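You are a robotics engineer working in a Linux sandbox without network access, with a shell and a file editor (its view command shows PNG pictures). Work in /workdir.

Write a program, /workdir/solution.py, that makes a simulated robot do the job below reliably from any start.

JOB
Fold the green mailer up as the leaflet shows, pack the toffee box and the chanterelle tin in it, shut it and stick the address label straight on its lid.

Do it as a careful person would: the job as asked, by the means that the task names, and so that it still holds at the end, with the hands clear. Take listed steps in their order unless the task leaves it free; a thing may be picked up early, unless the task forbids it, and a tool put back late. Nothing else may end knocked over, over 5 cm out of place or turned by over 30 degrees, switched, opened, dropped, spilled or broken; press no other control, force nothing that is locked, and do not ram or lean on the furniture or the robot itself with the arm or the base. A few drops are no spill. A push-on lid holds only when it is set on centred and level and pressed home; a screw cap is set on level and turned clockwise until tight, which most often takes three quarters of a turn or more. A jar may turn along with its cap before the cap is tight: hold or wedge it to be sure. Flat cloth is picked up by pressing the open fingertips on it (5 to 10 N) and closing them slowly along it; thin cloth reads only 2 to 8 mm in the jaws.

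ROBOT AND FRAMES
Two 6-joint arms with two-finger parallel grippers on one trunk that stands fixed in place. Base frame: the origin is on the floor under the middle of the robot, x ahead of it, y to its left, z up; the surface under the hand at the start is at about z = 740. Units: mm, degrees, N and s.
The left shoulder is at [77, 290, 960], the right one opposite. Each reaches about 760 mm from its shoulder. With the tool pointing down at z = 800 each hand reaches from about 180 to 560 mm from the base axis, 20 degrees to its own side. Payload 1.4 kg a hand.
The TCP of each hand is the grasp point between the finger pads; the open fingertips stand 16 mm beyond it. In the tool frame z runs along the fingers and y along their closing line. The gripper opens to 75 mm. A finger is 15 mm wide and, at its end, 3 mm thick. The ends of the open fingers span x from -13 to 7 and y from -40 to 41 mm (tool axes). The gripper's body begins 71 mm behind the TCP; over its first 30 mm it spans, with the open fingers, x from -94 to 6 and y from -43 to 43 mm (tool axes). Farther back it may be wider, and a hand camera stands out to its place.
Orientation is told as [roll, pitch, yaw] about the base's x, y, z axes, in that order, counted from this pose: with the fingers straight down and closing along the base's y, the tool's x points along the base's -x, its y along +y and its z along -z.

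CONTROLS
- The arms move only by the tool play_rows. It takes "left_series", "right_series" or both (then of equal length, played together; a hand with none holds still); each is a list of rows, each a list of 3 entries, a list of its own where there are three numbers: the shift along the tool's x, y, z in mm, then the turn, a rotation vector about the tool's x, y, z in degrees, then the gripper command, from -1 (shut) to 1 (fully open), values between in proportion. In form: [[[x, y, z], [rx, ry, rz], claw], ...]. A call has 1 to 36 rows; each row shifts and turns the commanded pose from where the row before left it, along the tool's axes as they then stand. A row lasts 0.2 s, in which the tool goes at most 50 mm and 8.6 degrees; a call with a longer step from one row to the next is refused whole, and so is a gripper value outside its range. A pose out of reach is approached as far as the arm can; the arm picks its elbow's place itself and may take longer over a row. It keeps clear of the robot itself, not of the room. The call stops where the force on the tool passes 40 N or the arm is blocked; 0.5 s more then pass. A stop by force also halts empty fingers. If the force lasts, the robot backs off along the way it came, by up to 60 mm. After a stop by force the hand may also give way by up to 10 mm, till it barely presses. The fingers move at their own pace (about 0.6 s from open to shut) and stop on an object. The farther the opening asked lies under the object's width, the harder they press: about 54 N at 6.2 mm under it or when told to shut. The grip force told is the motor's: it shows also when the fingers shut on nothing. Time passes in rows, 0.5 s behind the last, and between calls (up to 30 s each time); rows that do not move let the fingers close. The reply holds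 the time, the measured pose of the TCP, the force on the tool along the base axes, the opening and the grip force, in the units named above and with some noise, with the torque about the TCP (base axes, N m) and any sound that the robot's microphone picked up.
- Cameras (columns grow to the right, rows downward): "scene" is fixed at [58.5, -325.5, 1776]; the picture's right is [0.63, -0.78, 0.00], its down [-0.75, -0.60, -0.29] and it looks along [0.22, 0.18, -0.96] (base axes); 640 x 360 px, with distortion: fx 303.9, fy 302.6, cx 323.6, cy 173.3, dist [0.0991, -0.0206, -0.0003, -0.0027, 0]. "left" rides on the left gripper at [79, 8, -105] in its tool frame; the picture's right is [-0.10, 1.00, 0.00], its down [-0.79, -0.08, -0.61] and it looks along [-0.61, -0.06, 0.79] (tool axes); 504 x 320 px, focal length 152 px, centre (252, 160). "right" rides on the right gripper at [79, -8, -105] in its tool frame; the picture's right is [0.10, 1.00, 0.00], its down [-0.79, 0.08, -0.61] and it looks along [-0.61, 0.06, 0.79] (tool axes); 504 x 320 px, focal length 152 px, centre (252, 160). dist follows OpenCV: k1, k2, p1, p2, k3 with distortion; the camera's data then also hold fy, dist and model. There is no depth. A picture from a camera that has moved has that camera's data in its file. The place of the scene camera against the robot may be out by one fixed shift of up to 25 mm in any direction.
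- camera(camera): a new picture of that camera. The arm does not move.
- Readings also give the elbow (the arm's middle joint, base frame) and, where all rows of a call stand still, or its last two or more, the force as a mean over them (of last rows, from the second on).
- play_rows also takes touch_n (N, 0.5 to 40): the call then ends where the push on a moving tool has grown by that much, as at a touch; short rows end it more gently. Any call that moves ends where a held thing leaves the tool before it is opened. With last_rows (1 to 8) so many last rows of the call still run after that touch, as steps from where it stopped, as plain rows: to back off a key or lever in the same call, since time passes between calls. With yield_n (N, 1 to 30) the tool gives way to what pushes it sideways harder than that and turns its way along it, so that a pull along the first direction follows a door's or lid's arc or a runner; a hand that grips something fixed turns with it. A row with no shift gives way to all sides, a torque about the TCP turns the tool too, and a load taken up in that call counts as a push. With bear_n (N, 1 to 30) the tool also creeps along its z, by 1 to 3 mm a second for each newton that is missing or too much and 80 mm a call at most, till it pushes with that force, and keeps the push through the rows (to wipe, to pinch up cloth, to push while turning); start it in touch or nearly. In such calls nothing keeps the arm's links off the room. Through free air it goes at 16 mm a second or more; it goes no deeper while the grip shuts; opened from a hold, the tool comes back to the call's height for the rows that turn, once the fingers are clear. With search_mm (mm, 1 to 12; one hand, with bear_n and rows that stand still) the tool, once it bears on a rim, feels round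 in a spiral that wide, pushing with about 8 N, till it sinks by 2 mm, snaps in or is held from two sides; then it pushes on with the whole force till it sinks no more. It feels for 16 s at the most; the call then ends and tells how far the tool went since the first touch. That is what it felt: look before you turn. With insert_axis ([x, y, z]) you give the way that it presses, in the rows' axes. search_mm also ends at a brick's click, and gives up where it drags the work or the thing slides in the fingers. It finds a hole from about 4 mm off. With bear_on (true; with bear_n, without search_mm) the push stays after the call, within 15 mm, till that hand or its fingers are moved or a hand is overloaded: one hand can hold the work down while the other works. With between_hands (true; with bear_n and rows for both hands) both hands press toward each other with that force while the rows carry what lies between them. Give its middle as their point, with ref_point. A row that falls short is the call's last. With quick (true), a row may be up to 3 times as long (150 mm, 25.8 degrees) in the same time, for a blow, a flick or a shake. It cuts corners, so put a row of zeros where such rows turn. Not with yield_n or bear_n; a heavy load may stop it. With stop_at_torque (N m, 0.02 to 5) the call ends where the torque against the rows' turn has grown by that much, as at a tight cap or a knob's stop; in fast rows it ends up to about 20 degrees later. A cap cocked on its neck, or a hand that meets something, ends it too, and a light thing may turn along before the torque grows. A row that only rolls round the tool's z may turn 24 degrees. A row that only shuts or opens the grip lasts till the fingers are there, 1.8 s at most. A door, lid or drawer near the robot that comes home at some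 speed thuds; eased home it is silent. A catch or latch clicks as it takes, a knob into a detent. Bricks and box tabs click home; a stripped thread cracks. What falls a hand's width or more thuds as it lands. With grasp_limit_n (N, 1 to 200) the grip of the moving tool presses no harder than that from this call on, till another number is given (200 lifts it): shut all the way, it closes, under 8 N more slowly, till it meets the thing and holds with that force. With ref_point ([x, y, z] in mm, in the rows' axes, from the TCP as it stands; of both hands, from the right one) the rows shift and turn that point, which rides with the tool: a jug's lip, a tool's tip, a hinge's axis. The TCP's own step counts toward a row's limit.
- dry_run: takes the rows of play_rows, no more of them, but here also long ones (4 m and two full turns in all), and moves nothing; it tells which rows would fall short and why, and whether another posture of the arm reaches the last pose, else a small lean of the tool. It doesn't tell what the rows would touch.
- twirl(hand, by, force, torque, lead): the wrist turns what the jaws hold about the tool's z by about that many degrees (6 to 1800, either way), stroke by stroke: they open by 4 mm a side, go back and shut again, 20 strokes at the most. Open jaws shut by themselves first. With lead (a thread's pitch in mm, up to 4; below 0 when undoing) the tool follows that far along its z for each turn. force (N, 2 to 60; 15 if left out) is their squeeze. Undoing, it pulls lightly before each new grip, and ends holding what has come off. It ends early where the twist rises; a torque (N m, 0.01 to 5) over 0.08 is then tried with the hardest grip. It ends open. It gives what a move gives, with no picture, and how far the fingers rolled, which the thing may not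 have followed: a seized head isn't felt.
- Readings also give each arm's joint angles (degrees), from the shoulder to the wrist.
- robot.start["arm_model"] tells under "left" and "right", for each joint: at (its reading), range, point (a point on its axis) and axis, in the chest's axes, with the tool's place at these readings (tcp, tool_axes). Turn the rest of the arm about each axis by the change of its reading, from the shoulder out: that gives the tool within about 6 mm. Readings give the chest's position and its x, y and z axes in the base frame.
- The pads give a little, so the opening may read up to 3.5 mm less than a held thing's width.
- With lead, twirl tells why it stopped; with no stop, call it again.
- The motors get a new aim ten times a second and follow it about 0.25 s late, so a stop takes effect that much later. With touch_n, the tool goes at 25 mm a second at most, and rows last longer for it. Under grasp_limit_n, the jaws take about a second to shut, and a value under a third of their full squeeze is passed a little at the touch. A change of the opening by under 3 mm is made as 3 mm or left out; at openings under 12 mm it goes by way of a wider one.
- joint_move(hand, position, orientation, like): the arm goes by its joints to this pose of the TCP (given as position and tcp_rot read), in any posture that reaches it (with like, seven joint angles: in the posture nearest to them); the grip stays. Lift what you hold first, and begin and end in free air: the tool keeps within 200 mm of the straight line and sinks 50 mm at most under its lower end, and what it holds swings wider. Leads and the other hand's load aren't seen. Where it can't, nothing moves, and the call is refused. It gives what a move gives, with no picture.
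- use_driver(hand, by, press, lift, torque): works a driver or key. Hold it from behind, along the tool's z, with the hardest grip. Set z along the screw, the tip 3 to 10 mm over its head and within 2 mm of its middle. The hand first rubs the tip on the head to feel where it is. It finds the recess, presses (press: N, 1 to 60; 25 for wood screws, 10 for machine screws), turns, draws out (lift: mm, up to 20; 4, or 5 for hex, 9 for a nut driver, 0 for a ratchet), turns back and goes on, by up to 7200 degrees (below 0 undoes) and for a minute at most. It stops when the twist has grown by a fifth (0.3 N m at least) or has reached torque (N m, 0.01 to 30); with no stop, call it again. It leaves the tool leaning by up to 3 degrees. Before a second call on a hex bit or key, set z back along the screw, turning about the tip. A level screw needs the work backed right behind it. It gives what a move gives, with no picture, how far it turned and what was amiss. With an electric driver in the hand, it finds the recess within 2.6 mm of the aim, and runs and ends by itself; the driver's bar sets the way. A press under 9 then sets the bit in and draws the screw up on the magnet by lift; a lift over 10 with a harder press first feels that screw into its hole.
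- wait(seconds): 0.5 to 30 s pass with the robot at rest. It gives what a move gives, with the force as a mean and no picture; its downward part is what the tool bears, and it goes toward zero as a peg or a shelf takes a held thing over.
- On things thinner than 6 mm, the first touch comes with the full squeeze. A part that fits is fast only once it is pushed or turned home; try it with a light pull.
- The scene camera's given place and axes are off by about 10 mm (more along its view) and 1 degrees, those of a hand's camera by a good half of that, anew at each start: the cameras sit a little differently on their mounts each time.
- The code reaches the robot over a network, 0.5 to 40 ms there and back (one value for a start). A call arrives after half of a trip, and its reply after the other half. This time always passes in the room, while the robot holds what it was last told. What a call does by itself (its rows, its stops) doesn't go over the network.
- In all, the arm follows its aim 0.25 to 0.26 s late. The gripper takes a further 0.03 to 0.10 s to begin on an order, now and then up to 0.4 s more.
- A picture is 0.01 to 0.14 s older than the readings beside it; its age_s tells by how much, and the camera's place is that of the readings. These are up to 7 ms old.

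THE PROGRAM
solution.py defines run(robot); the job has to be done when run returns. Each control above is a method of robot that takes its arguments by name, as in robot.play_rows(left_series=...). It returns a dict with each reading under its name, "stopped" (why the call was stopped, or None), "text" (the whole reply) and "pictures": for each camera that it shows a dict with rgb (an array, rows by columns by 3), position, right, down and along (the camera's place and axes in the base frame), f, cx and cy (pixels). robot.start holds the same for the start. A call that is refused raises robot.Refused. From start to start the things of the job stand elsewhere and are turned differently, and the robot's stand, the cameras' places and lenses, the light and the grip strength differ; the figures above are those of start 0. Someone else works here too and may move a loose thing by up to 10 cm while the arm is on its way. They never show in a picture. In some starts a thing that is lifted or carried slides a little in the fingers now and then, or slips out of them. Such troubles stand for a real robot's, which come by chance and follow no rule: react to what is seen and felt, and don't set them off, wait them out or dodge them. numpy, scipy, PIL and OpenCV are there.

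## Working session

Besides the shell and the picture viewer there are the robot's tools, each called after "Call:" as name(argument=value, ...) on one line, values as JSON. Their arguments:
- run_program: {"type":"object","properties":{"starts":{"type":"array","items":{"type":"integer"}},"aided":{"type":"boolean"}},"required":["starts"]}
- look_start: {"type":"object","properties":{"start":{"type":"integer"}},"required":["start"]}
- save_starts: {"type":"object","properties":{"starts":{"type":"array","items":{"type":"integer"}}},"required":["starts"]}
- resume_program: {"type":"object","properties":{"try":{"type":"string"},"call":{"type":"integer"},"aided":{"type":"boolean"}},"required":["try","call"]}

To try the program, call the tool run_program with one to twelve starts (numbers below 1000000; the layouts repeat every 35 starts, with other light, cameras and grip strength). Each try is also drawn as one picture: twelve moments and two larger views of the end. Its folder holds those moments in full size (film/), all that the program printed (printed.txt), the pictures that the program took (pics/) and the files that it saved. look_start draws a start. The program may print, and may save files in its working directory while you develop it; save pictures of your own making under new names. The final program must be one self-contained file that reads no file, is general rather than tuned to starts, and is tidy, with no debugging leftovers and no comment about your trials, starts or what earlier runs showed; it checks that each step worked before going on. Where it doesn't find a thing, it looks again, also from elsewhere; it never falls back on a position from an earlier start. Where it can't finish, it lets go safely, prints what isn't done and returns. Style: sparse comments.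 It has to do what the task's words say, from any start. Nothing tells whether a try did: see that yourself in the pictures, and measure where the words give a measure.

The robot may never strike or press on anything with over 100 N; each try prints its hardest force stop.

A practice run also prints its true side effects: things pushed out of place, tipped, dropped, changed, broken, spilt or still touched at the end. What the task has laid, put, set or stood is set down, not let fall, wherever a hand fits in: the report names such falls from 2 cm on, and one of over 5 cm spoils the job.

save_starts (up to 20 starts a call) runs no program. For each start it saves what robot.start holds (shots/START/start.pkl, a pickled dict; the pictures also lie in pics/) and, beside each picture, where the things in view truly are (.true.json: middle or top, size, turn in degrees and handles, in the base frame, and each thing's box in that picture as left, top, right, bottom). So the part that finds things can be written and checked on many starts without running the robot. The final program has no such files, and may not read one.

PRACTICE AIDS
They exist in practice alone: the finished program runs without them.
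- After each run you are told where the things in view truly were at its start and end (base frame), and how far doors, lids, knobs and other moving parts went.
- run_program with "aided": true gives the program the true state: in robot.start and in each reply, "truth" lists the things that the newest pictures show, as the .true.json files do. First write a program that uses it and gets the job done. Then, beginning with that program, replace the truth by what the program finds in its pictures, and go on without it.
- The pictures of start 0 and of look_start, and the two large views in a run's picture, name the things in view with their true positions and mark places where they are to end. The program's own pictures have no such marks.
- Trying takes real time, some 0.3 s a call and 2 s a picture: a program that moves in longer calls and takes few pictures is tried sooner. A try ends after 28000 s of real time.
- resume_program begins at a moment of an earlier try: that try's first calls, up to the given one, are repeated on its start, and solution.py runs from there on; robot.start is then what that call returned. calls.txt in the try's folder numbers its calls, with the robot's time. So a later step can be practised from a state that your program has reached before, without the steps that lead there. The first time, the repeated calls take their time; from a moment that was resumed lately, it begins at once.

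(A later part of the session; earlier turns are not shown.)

```bash
cd /workdir; cat src/b_vision.py
```

```text
# -------------------------------------------------------------- the mailer
# Its frame: origin under the middle of the floor, x toward the lid, y to the left.

HALF_DEPTH, HALF_WIDTH, WALL, RIDGE = 56.5, 93, 61, 89.5
LID_DEPTH, LID_HALF_WIDTH, LID_HEIGHT = 110.5, 82.5, 64
TUCK_HINGE, TUCK = 228, 52


def mailer_panels():
    """name: (parent, point on the hinge, hinge axis, outline in the flat blank)"""
    def both(half):
        return half + [(x, -y) for x, y in half[::-1]]

    panels = {
        "floor": (None, None, None, both([(-56.5, 93), (56.5, 93)])),
        "front": ("floor", (-56.5, 0), Y, both([(-117.5, 90), (-56.5, 90)])),
        "back": ("floor", (56.5, 0), -Y, both([(56.5, 90), (117.5, 90)])),
        "lid": ("back", (117.5, 0), -Y, both([(117.5, 82.5), (228, 82.5)])),
        "tuck": ("lid", (228, 0), -Y, both([(228, 78), (262, 78), (271, 75.5), (277.5, 69), (280, 60)])),
    }
    ear = [(59, 90), (59, 140.5), (99.5, 140.5), (114.5, 115.5), (114.5, 90)]
    wing = [(119.5, 82.5), (122.5, 96), (129.5, 108), (144, 122.5), (163, 133), (201.5, 133), (218.5, 82.5)]
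    for hand, s in (("left ", 1), ("right ", -1)):
        for name, parent, hinge, outline in (
                ("front ear", "front", 90, [(-x, y) for x, y in ear]),
                ("back ear", "back", 90, ear),
                ("wing", "lid", 82.5, wing),
                ("outer", "floor", 93, [(-57, 93), (57, 93), (57, 154), (-57, 154)]),
                ("ridge", hand + "outer", 154, [(-53.5, 154), (53.5, 154), (53.5, 161), (-53.5, 161)]),
                ("inner", hand + "ridge", 161, [(-53.5, 161), (53.5, 161), (51.5, 220.5), (-51.5, 220.5)])):
            panels[hand + name] = (parent, (0, s * hinge), s * X, [(x, s * y) for x, y in outline])
    return panels


PANELS = mailer_panels()


def lifted(points, z):
    return np.c_[points, np.broadcast_to(z, len(points))].astype(float)


def border(outline, spacing=6):
    """Points along an outline, and its direction at each."""
    corners = np.array(outline, float)
    points, directions = [], []
    for a, b in zip(corners, np.roll(corners, -1, 0)):
        n = max(1, int(norm(b - a) / spacing))
        points.append(a + (b - a) * ((np.arange(n) + 0.5) / n)[:, None])
        directions.append(np.tile((b - a) / norm(b - a), (n, 1)))
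    return np.vstack(points), np.vstack(directions)


def interior(outline, spacing=24):
    corners = np.array(outline, np.float32)
    points = grid(*[np.linspace(a + 3, b - 3, int((b - a) / spacing) + 1) for a, b in zip(corners.min(0), corners.max(0))])
    return points[[cv2.pointPolygonTest(corners, tuple(map(float, p)), False) > 0 for p in points]]


BORDERS = {name: border(panel[3]) for name, panel in PANELS.items()}
INTERIORS = {name: interior(panel[3]) for name, panel in PANELS.items()}
SLABS = {name: np.vstack([lifted(panel[3], z) for z in (-1.5, 1.5)]) for name, panel in PANELS.items()}


def panel_frames(frame, folds):
    frames = {"floor": frame.sub((0, 0, 1.5))}
    for name, (parent, hinge, axis, _) in list(PANELS.items())[1:]:
        frames[name] = frames[parent]
        if folds.get(name):
            R, point = turn(axis, folds[name]), vec(*hinge, 0)
            frames[name] = Frame(frames[parent].world(point - R @ point), frames[parent].R @ R)
    return frames


def card_points(frame, folds, rim=True):
    return np.vstack([f.world(lifted(BORDERS[name][0][::2] if rim else INTERIORS[name], 0))
                      for name, f in panel_frames(frame, folds).items()])


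# ------------------------------------------------------------------ vision

class View:
    """A picture from a hand's camera."""

    def __init__(self, hands, arm):
        picture = hands.robot.camera(camera=arm.name)["pictures"][arm.name]
        told = camera_frame(picture)
        R = told.R @ arm.seat.R.T
        self.arm, self.joints = arm, arm.inverse(told.origin - R @ arm.seat.origin, R)[0]
        self.focal, self.centre = picture["f"], vec(picture["cx"], picture["cy"]) - 0.5
        self.rgb = cv2.GaussianBlur(picture["rgb"].astype(np.float32), (0, 0), 0.7)
        self.red = self.rgb[..., 0]
        self.size = vec(*self.red.shape[::-1])
        self.locate()
        self.hidden = cv2.dilate(self.paint(arm.hull()[:6] + hands.other(arm).hull()), np.ones((5, 5), np.uint8)) > 0
        # Colours are told against the table's, which takes out the light and the camera's cast.
        seen = self.rgb[~self.hidden & (self.paint([block([200, 620], [-450, 450], [TABLE])]) > 0)]
        if arm.table is not None:
            ratio = np.log((seen + 6) / (arm.table + 6))
            seen = seen[(np.ptp(ratio, axis=1) < 0.1) & (ratio[:, 0] > -0.5)]
        self.table = np.median(seen[seen[:, 0] >= np.percentile(seen[:, 0], 70)], axis=0) if len(seen) > 500 else arm.table
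        arm.table = self.table if arm.table is None else arm.table
        self.log = np.log((self.rgb + 6) / (self.table + 6))
        self.green = self.log[..., 1] - self.log[..., 0]
        self.card = np.where(self.green > 0.33, 1.0, np.where(self.red > 0.35 * self.table[0], -1.0, 0.0))
        self.card[self.hidden & (self.card < 0)] = 0

    def locate(self):
        hand = self.arm.true_pose(self.joints)
        seat, mount = self.arm.seat, self.arm.mount
        self.in_hand = Frame(seat.origin + mount[:3], turn(mount[3:]) @ seat.R)
        self.camera = Frame(hand.p + hand.R @ self.in_hand.origin, hand.R @ self.in_hand.R)

    def pixels(self, points, camera=None):
        q = (camera or self.camera).local(points)
        return q[..., :2] / np.maximum(q[..., 2:], 10) * self.focal + self.centre

    def on_plane(self, pixels, height):
        rays = lifted((pixels - self.centre) / self.focal, 1) @ self.camera.R.T
        return self.camera.origin + rays * (TABLE + height - self.camera.origin[2]) / np.minimum(rays[:, 2:], -0.05)

    @staticmethod
    def sample(image, pixels, order=1):
        return map_coordinates(image, [pixels[..., 1], pixels[..., 0]], order=order, cval=0)

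    def paint(self, parts, scale=1):
        """Mask of convex parts, each given by its corners."""
        mask = np.zeros((self.size[::-1] * scale).astype(int), np.uint8)
        for part in parts:
            if self.camera.local(part)[:, 2].max() > 20:
                corners = np.clip((self.pixels(part) + 0.5) * scale - 0.5, -9000, 9000) * 16
                cv2.fillConvexPoly(mask, cv2.convexHull(corners.astype(np.int32)), 1, shift=4)
        return mask

    def overlap(self, frame, folds):
        mask = self.paint([f.world(SLABS[name]) for name, f in panel_frames(frame, folds).items()])
        return self.card[mask > 0].sum()

    def silhouette(self, frames):
        """Points of the card's rim that stand against the background, with their normals in the picture."""
        mask = self.paint([f.world(SLABS[name]) for name, f in frames.items()], 2)
        points, normals = {}, [np.zeros((0, 2))]
        for name, (along, direction) in BORDERS.items():
            under, over, onward = (self.pixels(frames[name].world(lifted(p, z)))
                                   for p, z in ((along, -1.5), (along, 1.5), (along + direction, 1.5)))
            n = (onward - over)[:, ::-1] * (1, -1) / (norm(onward - over)[:, None] + 1e-9)
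            n *= np.sign(((over - over.mean(0)) * n).sum(1))[:, None]
            upper = ((over - under) * n).sum(1) > 0
            q = np.where(upper[:, None], over, under)
            good = (q > 3).all(1) & (q < self.size - 4).all(1) & (self.sample(self.hidden, q, 0) == 0)
            for distance in (-2.5, 1.2, 2.5, 4):
                good &= (self.sample(mask, (q + n * distance + 0.25) * 2) > 0) == (distance < 0)
            if good.any():
                points[name] = lifted(along, np.where(upper, 1.5, -1.5))[good]
                normals.append(n[good])
        return points, np.vstack(normals)

    def agrees(self, frames):
        """For each point of the card's rim, whether there is green inside it and none outside."""
        points, normals = self.silhouette(frames)
        q = self.pixels(np.vstack([np.zeros((0, 3))] + [frames[name].world(p) for name, p in points.items()]))
        return (self.sample(self.green, q - 3 * normals) > 0.33) & (self.sample(self.green, q + 3 * normals) < 0.33)

    def whiteness(self, label):
        """The share of a label's place that is white, as far as it is in sight."""
        q = self.pixels(label.world(block(np.arange(-25, 50, 5), np.arange(-30, 31, 5), [0])))
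        white = self.sample(self.red, q)[self.sample(~self.hidden, q, 0) > 0] > 0.55 * self.table[0]
        return white.sum() / max(len(white), 1)

    def edges(self, q, normals, reach, label=False):
        """How far along its normal the edge lies from each point, and whether one is there."""
        t = np.arange(-reach - 3, reach + 3.01, 0.5)
        line = q[:, None] + normals[:, None] * t[None, :, None]
        red = self.sample(self.red, line) / self.table[0]
        if label:
            inside, red = red[:, 2:-10] > 0.55, -red
        else:
            green = self.sample(self.green, line)
            inside = (green[:, 1:-11] > 0.33) & (green[:, 11:-1] < 0.3) & (red[:, 11:-1] > 0.42)
        rise, t = (red[:, 8:-4] - red[:, 4:-8]) * inside, t[6:-6]
        best = (np.minimum(rise, 0.33) * np.exp(-0.5 * (t / reach) ** 2) + rise * 0.02).argmax(1)
        weight = np.maximum(red[:, 7:-5] - red[:, 5:-7], 0) ** 2 * (np.abs(t - t[best][:, None]) <= 2)
        return (weight * t).sum(1) / (weight.sum(1) + 1e-9), rise[np.arange(len(q)), best] > 0.11


def fit_edges(match, start, spread, reaches):
    """Robust fit of a model to edges. match(x, reach) gives a projection function and the edges it met."""
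    x, spread = np.array(start, float), np.array(spread, float)
    for reach in reaches:
        project, distance, found = match(x, reach)
        if found.sum() < 8:
            return x, 0, 0
        here = project(x)
        J = np.array([(project(x + step) - here) / 0.05 for step in np.eye(len(x)) * 0.05]).T
        change = np.zeros(len(x))
        for i in range(8):
            error = distance - J @ change
            weight = found / (1 + (error / max(0.6, reach * 0.7 ** (i + 1))) ** 2)
            change = np.linalg.solve(J.T @ (J * weight[:, None]) + np.diag(4 / spread ** 2),
                                     J.T @ (weight * distance) - 4 * (x - start) / spread ** 2)
        x += change
    close = (found > 0) & (np.abs(error) < 1.5)
    return x, close.sum(), close.mean()


def card_matcher(views, state):
    """For fit_edges; state(x) gives the frames of the mailer's panels."""
    def match(x, reach):
        frames = state(x)
        rims = [(view, *view.silhouette(frames)) for view in views]
        rims = [rim for rim in rims if rim[1]]

        def pixels(x):
            frames = state(x)
            return [view.pixels(np.vstack([frames[name].world(p) for name, p in points.items()]))
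                    for view, points, _ in rims]

        def project(x):
            return np.concatenate([(q * rim[2]).sum(1) for q, rim in zip(pixels(x), rims)])

        met = [view.edges(q, normals, reach) for q, (view, _, normals) in zip(pixels(x), rims)]
        distance, found = np.hstack(met) if met else np.zeros((2, 0))
        return project, distance + 0.3, found
    return match


def search(maps, points, weights, xs, ys, headings):
    """The place, out of those given, where a pattern of weighted points best fits the views' maps."""
    places, best = lifted(grid(xs, ys), 0), (-np.inf, None)
    for heading in headings:
        placed = points @ turn(Z, heading).T + places[:, None]
        score = sum(view.sample(image, view.pixels(placed), 0) @ weights for view, image in maps)
        best = max(best, (score.max(), (*places[score.argmax(), :2], heading)))
    return np.array(best[1], float)


def search_near(maps, points, weights, near, shift, spin, steps):
    offsets = np.linspace(-1, 1, steps)
    return search(maps, points, weights, near[0] + shift * offsets, near[1] + shift * offsets,
                  near[2] + spin * offsets[::2])


def find_card(views, folds, near=None):
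    points = card_points(BASE, folds, rim=False)
    pattern = [(view, view.card) for view in views], points, np.ones(len(points))
    if near is None:
        near = search(*pattern, np.arange(240, 700, 20), np.arange(-300, 400, 20), range(-180, 180, 10))
    else:
        near = search_near(*pattern, near, 120, 40, 21)
    return search_near(*pattern, near, 20, 8, 13)


def fit_card(views, place, folds):
    """Place and fold angles from the edges, with the number and share of rim points that agree."""
    names = [name for name in folds if name.split()[-1] not in ("ridge", "inner")]

    def angles(x):
        return {**folds, **dict(zip(names, x[3:]))}

    match = card_matcher(views, lambda x: panel_frames(Frame.on_table(*x[:3]), angles(x)))
    x, count, _ = fit_edges(match, [*place, *(folds[name] for name in names)],
                            [12, 12, 5] + [7] * len(names), (12, 9, 6, 4, 3, 2))
    agree = np.concatenate([view.agrees(panel_frames(Frame.on_table(*x[:3]), angles(x))) for view in views])
    return x[:3], angles(x), count, agree.sum() / max(len(agree), 1)


def scan_fold(views, frame, folds, name, angles):
    """The angle of one fold that best covers the green; the expected one where the views cannot tell."""
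    def score(angle):
        cover = sum(view.overlap(frame, {**folds, name: angle}) for view in views)
        return cover - 1.5 * min(abs(angle - folds[name]), 40)
    return max([folds[name], *angles], key=score)


GOODS = {"toffee box": (110, 45, 18), "chanterelle tin": (90, 52, 18)}


def coloured(view, name):
    red, green, blue = np.moveaxis(view.log, -1, 0)
    if name == "toffee box":
        return (red - green > 0.35) & (red - blue > 0.2) & (green - blue < 0.3) & (red > -1.5)
    return (green - blue > 0.24) & (red - green > -0.03) & (red - green < 0.55) & (red > -0.9)


def find_good(views, name):
    """Its footprint is where the coloured outline, cast on its top and on the table, overlaps."""
    length, width, height = GOODS[name]
    best = (28, None)
    for view in views:
        mask = cv2.morphologyEx(coloured(view, name).astype(np.uint8), cv2.MORPH_CLOSE, np.ones((5, 5)))
        for contour in cv2.findContours(mask, cv2.RETR_EXTERNAL, cv2.CHAIN_APPROX_NONE)[0]:
            rim = contour[:, 0].astype(float)
            if len(rim) < 30 or (rim < 1).any() or (rim > view.size - 2).any():
                continue
            hull = cv2.convexHull(contour)[:, 0].astype(float)
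            area, shape = cv2.intersectConvexConvex(*(view.on_plane(hull, z)[:, :2].astype(np.float32) for z in (0, height)))
            if area < 0.6 * length * width:
                continue
            (x, y), (a, b), angle = cv2.minAreaRect(shape)
            error = abs(max(a, b) - length) + abs(min(a, b) - width) + norm(view.camera.origin - (x, y, TABLE)) / 40
            error += 5 * view.sample(view.hidden, rim, 0).any()
            if error < best[0] and 170 < x < 800 and -350 < y < 750:
                best = error, Frame.on_table(x, y, angle + 90 * (b > a))
    return best[1]


LABEL_LENGTH, LABEL_WIDTH, TAB, FEEDER_HEIGHT = 114, 76, 24, 75


def label_rim(inset):
    x, y = LABEL_LENGTH / 2 - inset, LABEL_WIDTH / 2 - inset
    return border([(-x, -y), (x, -y), (x, y), (-x, y)], 5)


def fit_label(views, frame_of, start, spread, beyond):
    """Fits the label's bright outline, from beyond on toward its far end, against a darker ground."""
    points, along = (a[label_rim(0)[0][:, 0] > beyond] for a in label_rim(0))
    points, outward = lifted(points, 0), lifted(along[:, ::-1] * (1, -1), 0)

    def match(x, reach):
        def pixels(x, p=points):
            return np.array([view.pixels(frame_of(x).world(p)) for view in views])
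        q = pixels(x)
        run = pixels(x, points + lifted(along, 0)) - q
        n = run[..., ::-1] * (1, -1) / norm(run)[..., None]
        n *= np.sign(((pixels(x, points + outward) - q) * n).sum(-1))[..., None]
        seen = np.array([(view.sample(~view.hidden, p, 0) > 0) for view, p in zip(views, q)])
        distance, found = np.hstack([view.edges(p[s], m[s], reach, True) for view, p, m, s in zip(views, q, n, seen)])
        return lambda x: (pixels(x) * n).sum(-1)[seen], distance, found
    return fit_edges(match, start, spread, (5, 4, 3, 2, 2))


def find_label(views):
    """The label's frame on the feeder, x pointing away from the tab; None if it is not seen."""
    inner, outer = label_rim(9)[0][::2], label_rim(-9)[0][::2]
    outer = outer[outer[:, 0] > -25]
    pattern = ([(view, np.where(view.hidden, 0, np.clip(view.red / view.table[0] * 5 - 3, -1, 1))) for view in views],
               lifted(np.vstack([inner, outer]), TABLE + FEEDER_HEIGHT),
               np.r_[np.full(len(inner), 1 / len(inner)), np.full(len(outer), -1 / len(outer))])
    near = search(*pattern, np.arange(190, 720, 9), np.arange(-600, -80, 9), range(-70, 71, 10))
    near = search_near(*pattern, near, 12, 9, 13)
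    place, count, share = fit_label(views, lambda x: Frame.on_table(*x, FEEDER_HEIGHT), near, (8, 8, 5), -28)
    return Frame.on_table(*place, FEEDER_HEIGHT) if count > 30 and share > 0.7 else None


def table_edges(views):
    """The near and left edges (normal, offset) of what has the table's colour in most sightings."""
    xs, ys = np.arange(120, 560, 12), np.arange(-500, 800, 12)
    spots = lifted(grid(xs, ys), TABLE)
    votes = np.zeros((2, len(spots)))
    for view in views:
        level = view.log.mean(2)
        plain = (np.abs(view.log - level[..., None]).max(2) < 0.09) & (level > -0.3)
        q = view.pixels(spots)
        seen = (view.sample(~view.hidden, q, 0) > 0) & (norm(spots - view.camera.origin) < 600)
        votes += [seen * view.sample(plain, q, 0), seen]
    bare = (votes[0] > 0.7 * votes[1] + 0.5).reshape(len(xs), -1).astype(np.uint8)
    bare = cv2.morphologyEx(bare, cv2.MORPH_OPEN, np.ones((3, 3)))
    lines = ConvexHull(spots[bare.ravel() > 0, :2]).equations
    return lines[(lines[:, 0] < -0.9) | (lines[:, 1] > 0.9)]


def fingertips(views):
    """Pixels of both open fingertips: what stays dark in all of one hand's pictures."""
    light = np.max([view.rgb.max(2) / view.table.max() for view in views], axis=0)
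    tips = []
    for x, y in np.round(views[0].pixels(FINGER_CORNERS, views[0].in_hand)).astype(int):
        patch = cv2.resize(light[y - 22:y + 26, x - 20:x + 20], None, fx=4, fy=4, interpolation=cv2.INTER_CUBIC)
        dark = patch < (np.percentile(patch, 5) + np.percentile(patch, 70)) / 2
        labels = cv2.connectedComponents(dark.astype(np.uint8))[1]
        rows, columns = np.nonzero(labels == np.bincount(labels[dark]).argmax())
        apex = vec(columns[rows < rows.min() + 4].mean(), rows.min())
        tips.append((apex + 0.5) / 4 - 0.5 + (x - 20, y - 22))
    return np.array(tips)


FINGER_CORNERS = np.array([[4.5, -39.8, 0], [4.5, 39.8, 0]])


def calibrate(arms, views, place):
    """Fits joint offsets, camera mounts and the robot's stance to pictures of the flat blank; gives its frame."""
    own = [[view for view in views if view.arm is arm] for arm in arms]
    tips = np.concatenate([fingertips(group).ravel() for group in own])

    def state(x):
        for arm, errors in zip(arms, x[6:].reshape(2, 12)):
            arm.offsets, arm.mount = errors[:6], errors[6:]
            arm.stand = Frame(vec(0, 0, TABLE + x[3]) - turn(vec(*x[4:6], 0)) @ (Z * TABLE), turn(vec(*x[4:6], 0)))
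        for view in views:
            view.locate()
        return panel_frames(Frame.on_table(*x[:3]), {})

    def tip_pixels():
        return np.concatenate([g[0].pixels(FINGER_CORNERS, g[0].in_hand).ravel() for g in own])

    def match(x, reach):
        project, distance, found = card_matcher(views, state)(x, reach)
        return (lambda x: np.r_[project(x), tip_pixels()],
                np.r_[distance, tips - tip_pixels()], np.r_[found, np.full(len(tips), 30)])

    start = np.r_[place, 4, 0, 1, np.zeros(24)]
    spread = [30, 30, 8, 4, 0.4, 0.7] + [1.5, 1, 1, 3, 2, 3, 5, 5, 5, 0.5, 0.5, 0.5] * 2
    x, _, share = fit_edges(match, start, spread, (28, 22, 16, 12, 8, 5, 3, 2, 2))
    state(x if share > 0.7 else start)
    return Frame.on_table(*x[:3]) if share > 0.7 else None
```

```bash
cd /workdir; cat src/c_moves.py src/d_plan.py
```

```text
# --------------------------------------------------------------- the moves
# Told for the left hand, in the mailer's frame unless another is given.

LEFT, RIGHT = 1, -1
LOCAL = Frame(np.zeros(3), np.eye(3))
SIDEWAYS = LOCAL.sub((0, 30, 0), Z, -90)


class Stroke:
    """One piece of handwork: through the air to hover, then enter, work and leave."""

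    def __init__(self, side, hover, enter, work=(), leave=(), frame=LOCAL, step=12):
        self.side, self.step = side, step
        self.hover, self.enter, self.work, self.leave = (frame.put(p, side) for p in (hover, enter, work, leave))
        self.poses = self.hover + self.enter + self.work + self.leave


def level(y, z, lean, push=0, down=0, pitch=0):
    return pose((0, y, z), pitch, lean, force=(0, -push, -down))


def behind(hinge, angle, radius, lean, force=0, pitch=0):
    """The finger behind a wall that stands at this angle, pushing it on."""
    return level(hinge + radius * cos(angle) + 4 * sin(angle), radius * sin(angle) - 4 * cos(angle), lean,
                 force * sin(angle), -force * cos(angle), pitch)


def hold_down(side, y, lean):
    return Stroke(side, [level(y, 70, lean)], [level(y, 25, lean)],
                  [level(y, 8, lean), level(y, 3, lean, 0, 5), level(y, 3, lean, 0, 12), level(y, 3, lean, 2, 22)],
                  [level(y, 3, lean), level(y + 5, 85, lean)], SIDEWAYS, 8)


def nudge(side, hinge, length):
    """Lifts a flat flap by friction on its edge, so that it keeps a gap for a finger."""
    def lifting(angle, push):
        return level(hinge + 2 + length * cos(angle), 2 + length * sin(angle), min(-12, -2 - angle), push)

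    edge = hinge + length
    return Stroke(side, [level(edge + 19, 60, -5)],
                  [level(edge + 18, 25, -12), level(edge + 9, 6, -12), level(edge + 9, 0, -12, 0, 12)],
                  [level(edge + 8, 0, -12, 0, 4), level(edge + 2, 0, -12, 3, 4), level(edge + 2, 0, -12, 12, 4)]
                  + [lifting(angle, 12) for angle in np.linspace(0, 27, 8)[1:]],
                  [lifting(18, 6.6), lifting(9, 3.3), lifting(4, 0), level(edge + 18, 15, -12)], SIDEWAYS)


FRONT_HOLD, FRONT_NUDGE = hold_down(LEFT, 18, 45), nudge(RIGHT, HALF_DEPTH, WALL)
FRONT_RAISE = Stroke(
    RIGHT, [level(135, 40, 35)], [level(135, 15, 35), level(124.5, 2, 35), level(112.5, 2, 35)],
    [behind(HALF_DEPTH, angle, 52, 35, 4) for angle in (20, 40, 60, 80, 100, 120, 135, 146)],
    [behind(HALF_DEPTH, *spec) for spec in ((120, 52, 35, 2), (95, 52, 35), (70, 55, 35))] + [level(106, 95, 20)],
    SIDEWAYS, 15)
TUCK_HOLD, TUCK_NUDGE = hold_down(RIGHT, -170, 45), nudge(LEFT, TUCK_HINGE, TUCK)
BACK_HOLD = hold_down(RIGHT, 19, 19)
BACK_RAISE = Stroke(
    LEFT, [level(297, 40, 35)], [level(297, 15, 35), level(286.5, 2, 35), level(270.5, 2, 35)],
    [behind(HALF_DEPTH, *spec) for spec in (
        (15, 210, 35, 1), (30, 205, 45, 1), (45, 200, 60, 1), (60, 185, 63, 1), (72, 130, 63, 2), (78, 80, 58, 3),
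        (85, 50, 55, 5), (100, 50, 53, 6))], [], SIDEWAYS, 15)


def crease_back(depth):
    """Presses the leaning back wall on down, so far that it springs back to upright."""
    pressing = zip((112, 124, 135, 145, 153, depth - 3, depth, depth, depth), (7, 9, 11, 13, 15, 17, 18, 18, 18))
    return Stroke(LEFT, [], [], [behind(HALF_DEPTH, angle, 50, 50, force) for angle, force in pressing],
                  [behind(HALF_DEPTH, *spec) for spec in ((140, 50, 50, 6), (120, 50, 50, 2), (95, 50, 52), (70, 50, 58))]
                  + [level(147, 35, 55), level(235, 60, 40), level(260, 130, 15)], SIDEWAYS, 8)


def pinch_front(side, lean):
    def at(x, z, gap, down=0):
        return pose((x, 45 + (z - 29) * sin(lean), z), 0, lean, 90, gap, (0, 0, -down))
    return Stroke(side, [at(-62, 95, 36)], [at(-60, 29, 36)], [at(-60, 29, 0), at(-HALF_DEPTH, 29, 0, 8)],
                  [at(-HALF_DEPTH, 29, 36), at(-60, 105, 36)], step=15)


LEFT_PINCH, RIGHT_PINCH = pinch_front(LEFT, 15), pinch_front(RIGHT, 40)


def fold_ear(side, end, angle=0):
    """end: 1 for the back ear, -1 for the front one; angle: how it stands."""
    def at(angle, force=0, radius=38):
        return pose((end * (HALF_DEPTH - radius * sin(angle - 10)), 90 + radius * cos(angle - 10), 13),
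                    np.interp(angle, [45, 120], [15, 30]) if end > 0 else 30, np.interp(angle, [-40, 20], [52, 45]),
                    force=(-end * force * cos(angle), -force * sin(angle), 0))

    first = min(angle, 0) - 22
    outside = at(first - 3, 0, 60)
    return Stroke(side, [pose((outside.p[0], 175, 45), 25, 50)], [outside, at(first)],
                  [at(a, 2) for a in np.linspace(first + 15, 142, 12)],
                  [at(110, 1), at(90, 0, 42), at(70, 0, 52), at(90)._replace(p=vec(0, 150, 50))], step=15)


def level_ear(back):
    """Draws the back wall upright by its left ear, which would else stand in the side wall's way."""
    def at(angle, gap, z=40, down=0):
        return LOCAL.sub((HALF_DEPTH, 0, 0), Y, 90 - angle).put([pose((-36, 91, z), 33, gap=gap, force=(0, 0, -down))])[0]
    return Stroke(LEFT, [at(back, 45, 100)], [at(back, 45), at(back, 0)], [at(92, 0, down=2)],
                  [at(92, 30), at(88, 30, 100)], step=10)


def slip_under(side):
    return Stroke(side, [level(245, 45, 42, pitch=10)], [level(238, 6, 42, pitch=10), level(199, 5, 42, pitch=10)])


def astride(z, gap, down=0, pitch=50):
    """Astride a side wall; at full pitch the palm meets its ridge when the fingertips are 12 mm high."""
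    return pose((34, RIDGE, z), pitch, gap=gap, force=(0, 0, -down))


def roll_wall(side):
    """Raises the outer wall and rolls the inner one over it with the open jaws, slowly and near the ridge."""
    def rolling(angle, lean, gap=74, radius=42, force=3):
        at = min(angle / 2, 32), 89 - radius * sin(angle) + 5 * cos(angle), WALL + radius * cos(angle) + 5 * sin(angle)
        return pose(at, 30, lean, 0, gap, (0, -force * cos(angle), -force * sin(angle)), finger=-1)

    return Stroke(
        side, [],
        [behind(HALF_WIDTH, angle, 105, lean, force, pitch) for angle, pitch, lean, force in (
            (15, 10, 42, 1), (30, 10, 42, 1), (45, 15, 50, 1), (60, 20, 50, 1), (75, 25, 45, 1), (90, 30, 35, 2))]
        + [rolling(*spec) for spec in ((0, 35, 15), (5, 33, 30), (10, 30, 45), (15, 27, 60), (20, 24), (30, 20))],
        [rolling(angle, lean, 74, radius, force) for angle, lean, radius, force in (
            (45, 15, 36, 3), (60, 10, 28, 4), (75, 5, 24, 5), (90, 0, 23, 6), (105, 0, 24, 7), (115, 0, 30, 5), (115, 0, 40, 3))]
        + [astride(32, 74, 2, 33), astride(26, 74, 2, 38), astride(24, 55, 2, 44), astride(20, 40, 2, 45),
           astride(14, 23, 0, 45), astride(14, 0, 0, 45)],
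        [astride(20, 40), shifted(astride(90, 40, pitch=35), -25 * X)], step=8)


def pinch_side(side):
    def at(x, z, gap, lean=0, down=0):
        return pose((x, RIDGE, z), 30, lean, 0, gap, (0, 0, -down))
    return Stroke(side, [at(-10, 90, 45)], [at(0, 30, 45)], [at(0, 30, 0), at(0, 30, 0, -3, 6)],
                  [at(0, 30, 45), at(-10, 95, 45)], step=15)


SIDE_HOLD = pinch_side(LEFT)


def pick_up(tilt, gap):
    """In a frame whose y runs along the thing."""
    def at(z, gap):
        return pose((0, 0, z), 0, tilt, 90, gap)
    return Stroke(LEFT, [at(95, gap)], [at(35, gap), at(8, gap)], [at(8, 0)], [at(110, 0)])


def lay_in(tilt, height, gap):
    def at(x, y, z, gap=0, down=0):
        return pose((x, y, z), 0, tilt, 90, gap, (0, 0, -down))
    return Stroke(LEFT, [at(-10, 220, 110)], [at(-5, 0, 95)], [at(0, 0, height + 20), at(0, 0, height + 8, down=2)],
                  [at(0, 0, height + 8, gap), at(0, 0, 100, gap)])


def lid_frame(angle):
    """z runs up the lid, x out of its top; angle 0 is upright, 90 shut."""
    return LOCAL.sub((HALF_DEPTH, 0, 62.5), Y, -angle)


LID_WORK = 15


def at_lid_side(x, y, z, gap=0, force=(0, 0, 0), finger=0):
    return pose((x, y, z), 0, 66, 90, gap, force, finger)


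def grab_lid(angle):
    """Takes the lid by its side and swings it from this angle to where its flaps are folded."""
    lid = lid_frame(angle)
    swing = zip(np.linspace(angle, LID_WORK, 8), [0] + [2] * 6 + [8])
    return Stroke(RIGHT, lid.put([pose((10, 150, 60), 15, 60, 90, 70)]),
                  lid.put([pose((10, 110, 50), 8, 64, 90, 70), at_lid_side(8, 68, 42, 70), at_lid_side(0, 68, 42, 30),
                           at_lid_side(0, 68, 42)]),
                  [lid_frame(a).put([at_lid_side(0, 68, 42, force=(0, 0, -down))])[0] for a, down in swing],
                  lid_frame(LID_WORK).put([at_lid_side(0, 68, 42, 40), at_lid_side(0, 165, 80, 40)]), step=15)


def curling(angle, radius, force):
    """Inner finger's place across and beyond a lid flap's hinge, its push, and the opening that clears the lid."""
    force *= np.interp(angle, [-10, 15, 100, 130], [0, 1, 1, 0.7])
    return (4 * cos(angle) - radius * sin(angle), radius * cos(angle) + 4 * sin(angle),
            -force * cos(angle), -force * sin(angle), 60 if angle <= 90 else min(60, radius * sin(angle) + 22))


def fold_tuck():
    """The flap is left short of a right angle: its spring against the front wall keeps the lid shut."""
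    def at(angle, radius=40, force=7.5):
        x, z, fx, fz, gap = curling(angle, radius, force)
        return pose((x, 20, LID_DEPTH + z), 5, 12, 90, gap, (fx, 0, fz), finger=-1)

    return Stroke(LEFT, [pose((30, 30, 180), 5, 12, 90, 60, finger=-1)], [at(-30)], [at(angle) for angle in np.linspace(-15, 120, 10)],
                  [at(95, 40, 2), at(70, 40, 0), at(40, 50, 0), pose((0, 60, 180), 5, 12, 90, 60, finger=-1)],
                  lid_frame(LID_WORK), 10)


def fold_wing(side):
    def at(angle, radius, force):
        x, y, fx, fy, gap = curling(angle, radius, force)
        return at_lid_side(x, LID_HALF_WIDTH + y, 46, gap, (fx, fy, 0), finger=-1)

    return Stroke(side, [at_lid_side(40, 165, 70, 50, finger=-1)], [at_lid_side(38, 118, 46, 50, finger=-1), at(-15, 40, 0)],
                  [at(angle, np.interp(angle, [75, 135], [40, 30]), 4.5) for angle in (5, 15, 25, 35, 48, 62, 78, 95, 115, 135)]
                  + [at_lid_side(-6, 60, 46, 24), at_lid_side(-1.5, 57, 46)],
                  [at(150, 25, 0), at(120, 25, 0), at(90, 25, 0), pose((-25, 150, 70), 10, 60, 90, 50, finger=-1)],
                  lid_frame(LID_WORK), 10)


def behind_box(out, y, z, down=0):
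    return pose((HALF_DEPTH + 6.5 + out, y, z), -8, 45, force=(0, 0, -down))


BACKSTOP = Stroke(LEFT, [behind_box(25, 120, 100)], [behind_box(18, 20, 14), behind_box(-4, 20, 8)],
                  [behind_box(-4, 20, 0, 5), behind_box(-4, 20, 0, 12)],
                  [behind_box(0, 20, 4), behind_box(18, 20, 16), behind_box(25, 120, 100)], step=8)


def tuck_in(lid, tuck):
    """The front finger draws the lid down by its flap and bends that past the front wall; the rear one takes over."""
    def at(lid, tuck, slack, force=(0, 0, 0), above=0):
        flap, pitch = lid_frame(lid).sub((0, 0, LID_DEPTH), Y, -tuck), max(lid + tuck / 2 - 90, 5)
        gap = (33 * sin(tuck) + 3) / cos(lid - pitch) + slack
        return pose(flap.world((2.5 + above, -12, 33)), pitch, 27, 90, gap, flap.R @ force, finger=-1)

    drawing = [at(angle, 86, 14, (-3.5, 0, 0.5)) for angle in np.arange(lid + 3, 45, 7)]
    first = max(lid, 45)
    return Stroke(RIGHT, [at(lid, tuck, 20, above=40)], [at(lid, tuck, 20, above=10)] + drawing,
                  [at(*spec, (-4, 0, 1)) for spec in ((first, 92, 14), (first, 105, 12), (first + 1, 118, 10), (54, 118, 9))]
                  + [at(*spec, (-2.5, 0, 3)) for spec in ((58, 118, 7), (62, 116, 3), (66, 113, -1), (70, 110, -2))], step=8)


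def press_lid():
    """The rear finger takes the lid on down while the front one passes outside the box."""
    def at(lid, pitch, gap, force, above=0):
        frame = lid_frame(lid)
        return pose(frame.world((2.5 + above, -5, 76)), pitch, 27, 90, gap, -force * frame.R[:, 0], finger=1)

    return Stroke(RIGHT, [at(70, 15, OPEN, 0, 45)], [at(70, 15, OPEN, 0, 10)],
                  [at(*spec) for spec in ((71, 35, 38, 4), (72, 25, 44, 5), (74, 15, 54, 6), (77, 15, 70, 7), (84, 15, 70, 9),
                                          (90, 15, 70, 11), (90, 15, 70, 18))],
                  [at(90, 15, 70, 0), at(90, 15, 70, 0, 60)], step=6)


def peel(pitch, yaw):
    """In the label's frame: the near finger bends the tab up, the jaws take it and draw the label off."""
    def at(x, z, gap):
        return pose((TAB - LABEL_LENGTH / 2 + x, 0, z), pitch, 0, yaw, gap, finger=-np.sign(yaw))
    return Stroke(RIGHT, [at(-42, 70, 60)], [at(-38, -18, 60), at(-18, -18, 60)],
                  [at(-14, -8, 50), at(-10, 0, 35), at(-6, 5, 20), at(-4, 7, 10), at(-3, 7, 0)],
                  [at(-3, 20, 0), at(10, 50, 0), at(35, 85, 0), at(35, 130, 0)], step=5)


LABEL_PLACE = vec(0, -19, LID_HEIGHT)


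def lay_label(yaw):
    """The hanging label's far edge sticks first; the hand then sinks toward the front and slips off."""
    R = LOCAL.put([pose((0, 0, 0), 25, 0, yaw)], RIGHT)[0].R
    touch = (LABEL_PLACE + X * LABEL_LENGTH / 2 - R @ (97 * Z)) * (1, -1, 1)

    def at(x, z, gap=0):
        return pose((touch[0] + x, touch[1], LID_HEIGHT + z), 25, 0, yaw, gap)

    high = touch[2] - LID_HEIGHT
    return Stroke(RIGHT, [at(0, high + 30)], [at(0, high + 8), at(0, high - 3)],
                  [at(-10, 75), at(-24, 53), at(-36, 32), at(-44, 17)],
                  [at(-44, 17, 16), at(-58, 11, 16), at(-66, 9, 16), at(-90, 9, 16), at(-110, 70, 16)], step=4)


def on_lid(x, y, z, down=0):
    return pose((x, y, LID_HEIGHT + z), 0, 55, 90, force=(0, 0, -down))


BOX_HOLD = Stroke(LEFT, [on_lid(35, 130, 70)], [on_lid(35, 62, 12), on_lid(35, 62, -2)], [on_lid(35, 62, -2, 12)],
                  [on_lid(35, 62, -2), on_lid(35, 70, 40)], step=8)


def wipe(across):
    y = LABEL_PLACE[1] + across
    return Stroke(LEFT, [on_lid(45, y, 30)], [on_lid(45, y, 5), on_lid(45, y, 0, 6)], [on_lid(-50, y, 0, 6)],
                  [on_lid(-50, y, 30)], step=10)


def beside_box(out, z, push=0):
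    return pose((0, HALF_WIDTH + 3 + out, z), 0, 20, force=(0, -push, 0))


# ------------------------------------------------------- where to do the work

def both_sides(**angles):
    return {f"{hand} {name.replace('_', ' ')}": angle for name, angle in angles.items() for hand in ("left", "right")}


WALLS_UP = {"front": 83, "back": 90, "lid": -35, "tuck": 10, **both_sides(front_ear=0, back_ear=-35)}
EARS_IN = {**WALLS_UP, **both_sides(front_ear=85, back_ear=85)}
LOCKED = both_sides(outer=90, ridge=90, inner=90)
TRAY = {**EARS_IN, **LOCKED, "front": 90, "back": 89}
SHUT = {**TRAY, **both_sides(wing=90), "lid": 90, "tuck": 90}

Stage = namedtuple("Stage", "strokes folds headings carrier")
FACING, ACROSS = range(-45, 46, 5), range(70, 111, 5)
NUDGING = Stage([FRONT_HOLD, FRONT_NUDGE], {}, ACROSS, None)
STAGES = {
    "front wall": Stage([FRONT_HOLD, FRONT_RAISE, LEFT_PINCH], {}, ACROSS, None),
    "back wall": Stage([TUCK_HOLD, TUCK_NUDGE, BACK_HOLD, BACK_RAISE, crease_back(160)], {"front": 83}, ACROSS, LEFT_PINCH),
    "right ears": Stage([fold_ear(RIGHT, 1, -40), fold_ear(RIGHT, -1), RIGHT_PINCH], WALLS_UP, FACING, LEFT_PINCH),
    "left side": Stage([fold_ear(LEFT, 1, -40), fold_ear(LEFT, -1), level_ear(80), slip_under(LEFT),
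                        roll_wall(LEFT), SIDE_HOLD],
                       EARS_IN, FACING, RIGHT_PINCH),
    "right side": Stage([slip_under(RIGHT), roll_wall(RIGHT)],
                        {**TRAY, "right outer": 0, "right ridge": 0, "right inner": 0}, FACING, SIDE_HOLD),
    "packing": Stage([lay_in(15, 3, 60), grab_lid(-30)], TRAY, FACING, SIDE_HOLD),
    "flaps": Stage([fold_tuck(), fold_wing(LEFT), fold_wing(RIGHT)], {**TRAY, "lid": LID_WORK}, FACING, grab_lid(-30)),
    "shutting": Stage([BACKSTOP, tuck_in(0, 70), press_lid()], SHUT, FACING, fold_wing(LEFT)),
}


def labelling(yaw):
    return Stage([lay_label(yaw), BOX_HOLD, wipe(-24), wipe(24)], SHUT, FACING, None)


def stage_moves(stage):
    held = [(stage.carrier.side, stage.carrier.work[-1:] + stage.carrier.leave)] if stage.carrier else []
    return held + [(stroke.side, stroke.poses) for stroke in stage.strokes]


def placed(points, places):
    """Points of a frame on the table, for each of the frame's places (x, y, heading)."""
    return np.swapaxes(spins(places) @ points.T, 1, 2) + lifted(places[:, :2], TABLE)[:, None]


def spins(places):
    return Rotation.from_rotvec(places[:, 2:] * Z, degrees=True).as_matrix()


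def box_distance(points, low, high):
    beyond = np.maximum(low - points, points - high)
    return norm(np.maximum(beyond, 0)) + np.minimum(beyond.max(-1), 0)


def thinned(points, cell=14):
    return points[np.unique(np.round(points / cell), axis=0, return_index=True)[1]]


class Site:
    """Rates places for the mailer by the arms' reach and by the room left to all that stands around."""

    def __init__(self, arms, label, edges, blank):
        self.arms, self.label, self.edges = arms, label, edges
        # The leaflet stands at the back of the table, somewhere beyond the blank.
        self.far = max(600, card_points(blank, {})[:, 0].max() + 20, 800 - self.inland(400 * X))

    def inland(self, points):
        return -(points[..., :2] @ self.edges[:, :2].T + self.edges[:, 2]).max(-1)

    def room(self, points, feeder=True):
        rooms = [self.far - points[..., 0] + 0.25 * (points[..., 2] - TABLE), points[..., 0] - 70,
                 box_distance(points, (-200, -430, PLATFORM_BOTTOM), (PLATFORM_FRONT, 430, PLATFORM_TOP)) - 15]
        if feeder:
            local = self.label.local(points)
            rooms += [box_distance(local, (-35, -60, -200), (87, 60, 0)), box_distance(local, (-57, -38, -4), (0, 38, 4))]
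        return np.min(rooms, axis=(0, -1))

    def reach(self, moves, places):
        margins = [self.arms[side].solve(placed(np.array([p.p for p in poses]), places),
                                         spins(places)[:, None] @ np.array([p.R for p in poses]))[1].min(1)
                   for side, poses in moves]
        return np.min(margins, axis=0)

    @staticmethod
    def cloud(moves, folds):
        points = np.vstack([card_points(LOCAL, folds)] + [gripper_points(poses) for _, poses in moves])
        return thinned(points[(points[:, 2] < 125) | (points[:, 0] > 100)])

    def rate(self, moves, folds, places):
        score = 2 * np.minimum(self.reach(moves, places), 10) + np.minimum(self.inland(places) - 85, 0) / 2
        cloud = self.cloud(moves, folds)
        for part in np.array_split(np.arange(len(places)), len(places) // 100 + 1):
            score[part] += np.minimum(self.room(placed(cloud, places[part])), 20)
        return score

    def choose(self, stage, previous=None):
        moves = stage_moves(stage)
        places = grid(np.arange(350, 500, 12.0), np.arange(-200, 261, 15.0), stage.headings)
        liking = -np.abs(places - (385, -100, np.median(stage.headings))) @ (0.015, 0.012, 0.06)
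        shortlist = np.argsort(-2 * np.minimum(self.reach(moves, places), 10) - liking)[:2500]
        places, score = places[shortlist], self.rate(moves, stage.folds, places[shortlist]) + liking[shortlist]
        if stage.carrier:
            best = np.argsort(-score)[:150]
            places, carry = places[best], [(stage.carrier.side, stage.carrier.work[-1:])]
            way = [self.rate(carry, stage.folds, previous + (places - previous) * t) for t in (0.2, 0.4, 0.6, 0.8)]
            score = score[best] + np.min(way, axis=0)
        if previous is not None:
            score -= 0.02 * norm(places - previous)
        return places[score.argmax()]

    def route(self, start, goal, folds, goods=()):
        """Places from start to goal, turning about the blank's middle where there is room."""
        def middles(places, sign):
            return places + sign * (spins(places) @ (45 * X))

        rim, best = card_points(LOCAL, folds)[::2], (np.inf, None)
        spin = wrap(goal[2] - start[2])
        first, last = middles(np.array([start, goal]), 1)
        for heading in start[2] + spin, start[2] + spin - np.copysign(360, spin):
            end = vec(*last[:2], heading)
            vias = [[vec(x, y, start[2]), vec(x, y, heading)] for x, y in grid(range(320, 481, 15), range(-150, 281, 20))]
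            for via in [[], *vias]:
                path = interpolated([first, *via, end])
                points = placed(rim, middles(path, -1))
                rooms = np.min([self.room(points)] + [norm(points - good.origin).min(1) - 55 for good in goods], axis=0)
                cost = (20 * max(0, min(18, rooms[0], rooms[-1]) - rooms.min()) + np.maximum(18 - rooms, 0).mean()
                        + len(path) + 0.3 * points[..., 1].max() * (not goods) + np.maximum(150 - self.inland(path), 0).mean() / 2)
                best = min(best, (cost, middles(path, -1)), key=lambda option: option[0])
        return best[1]
```

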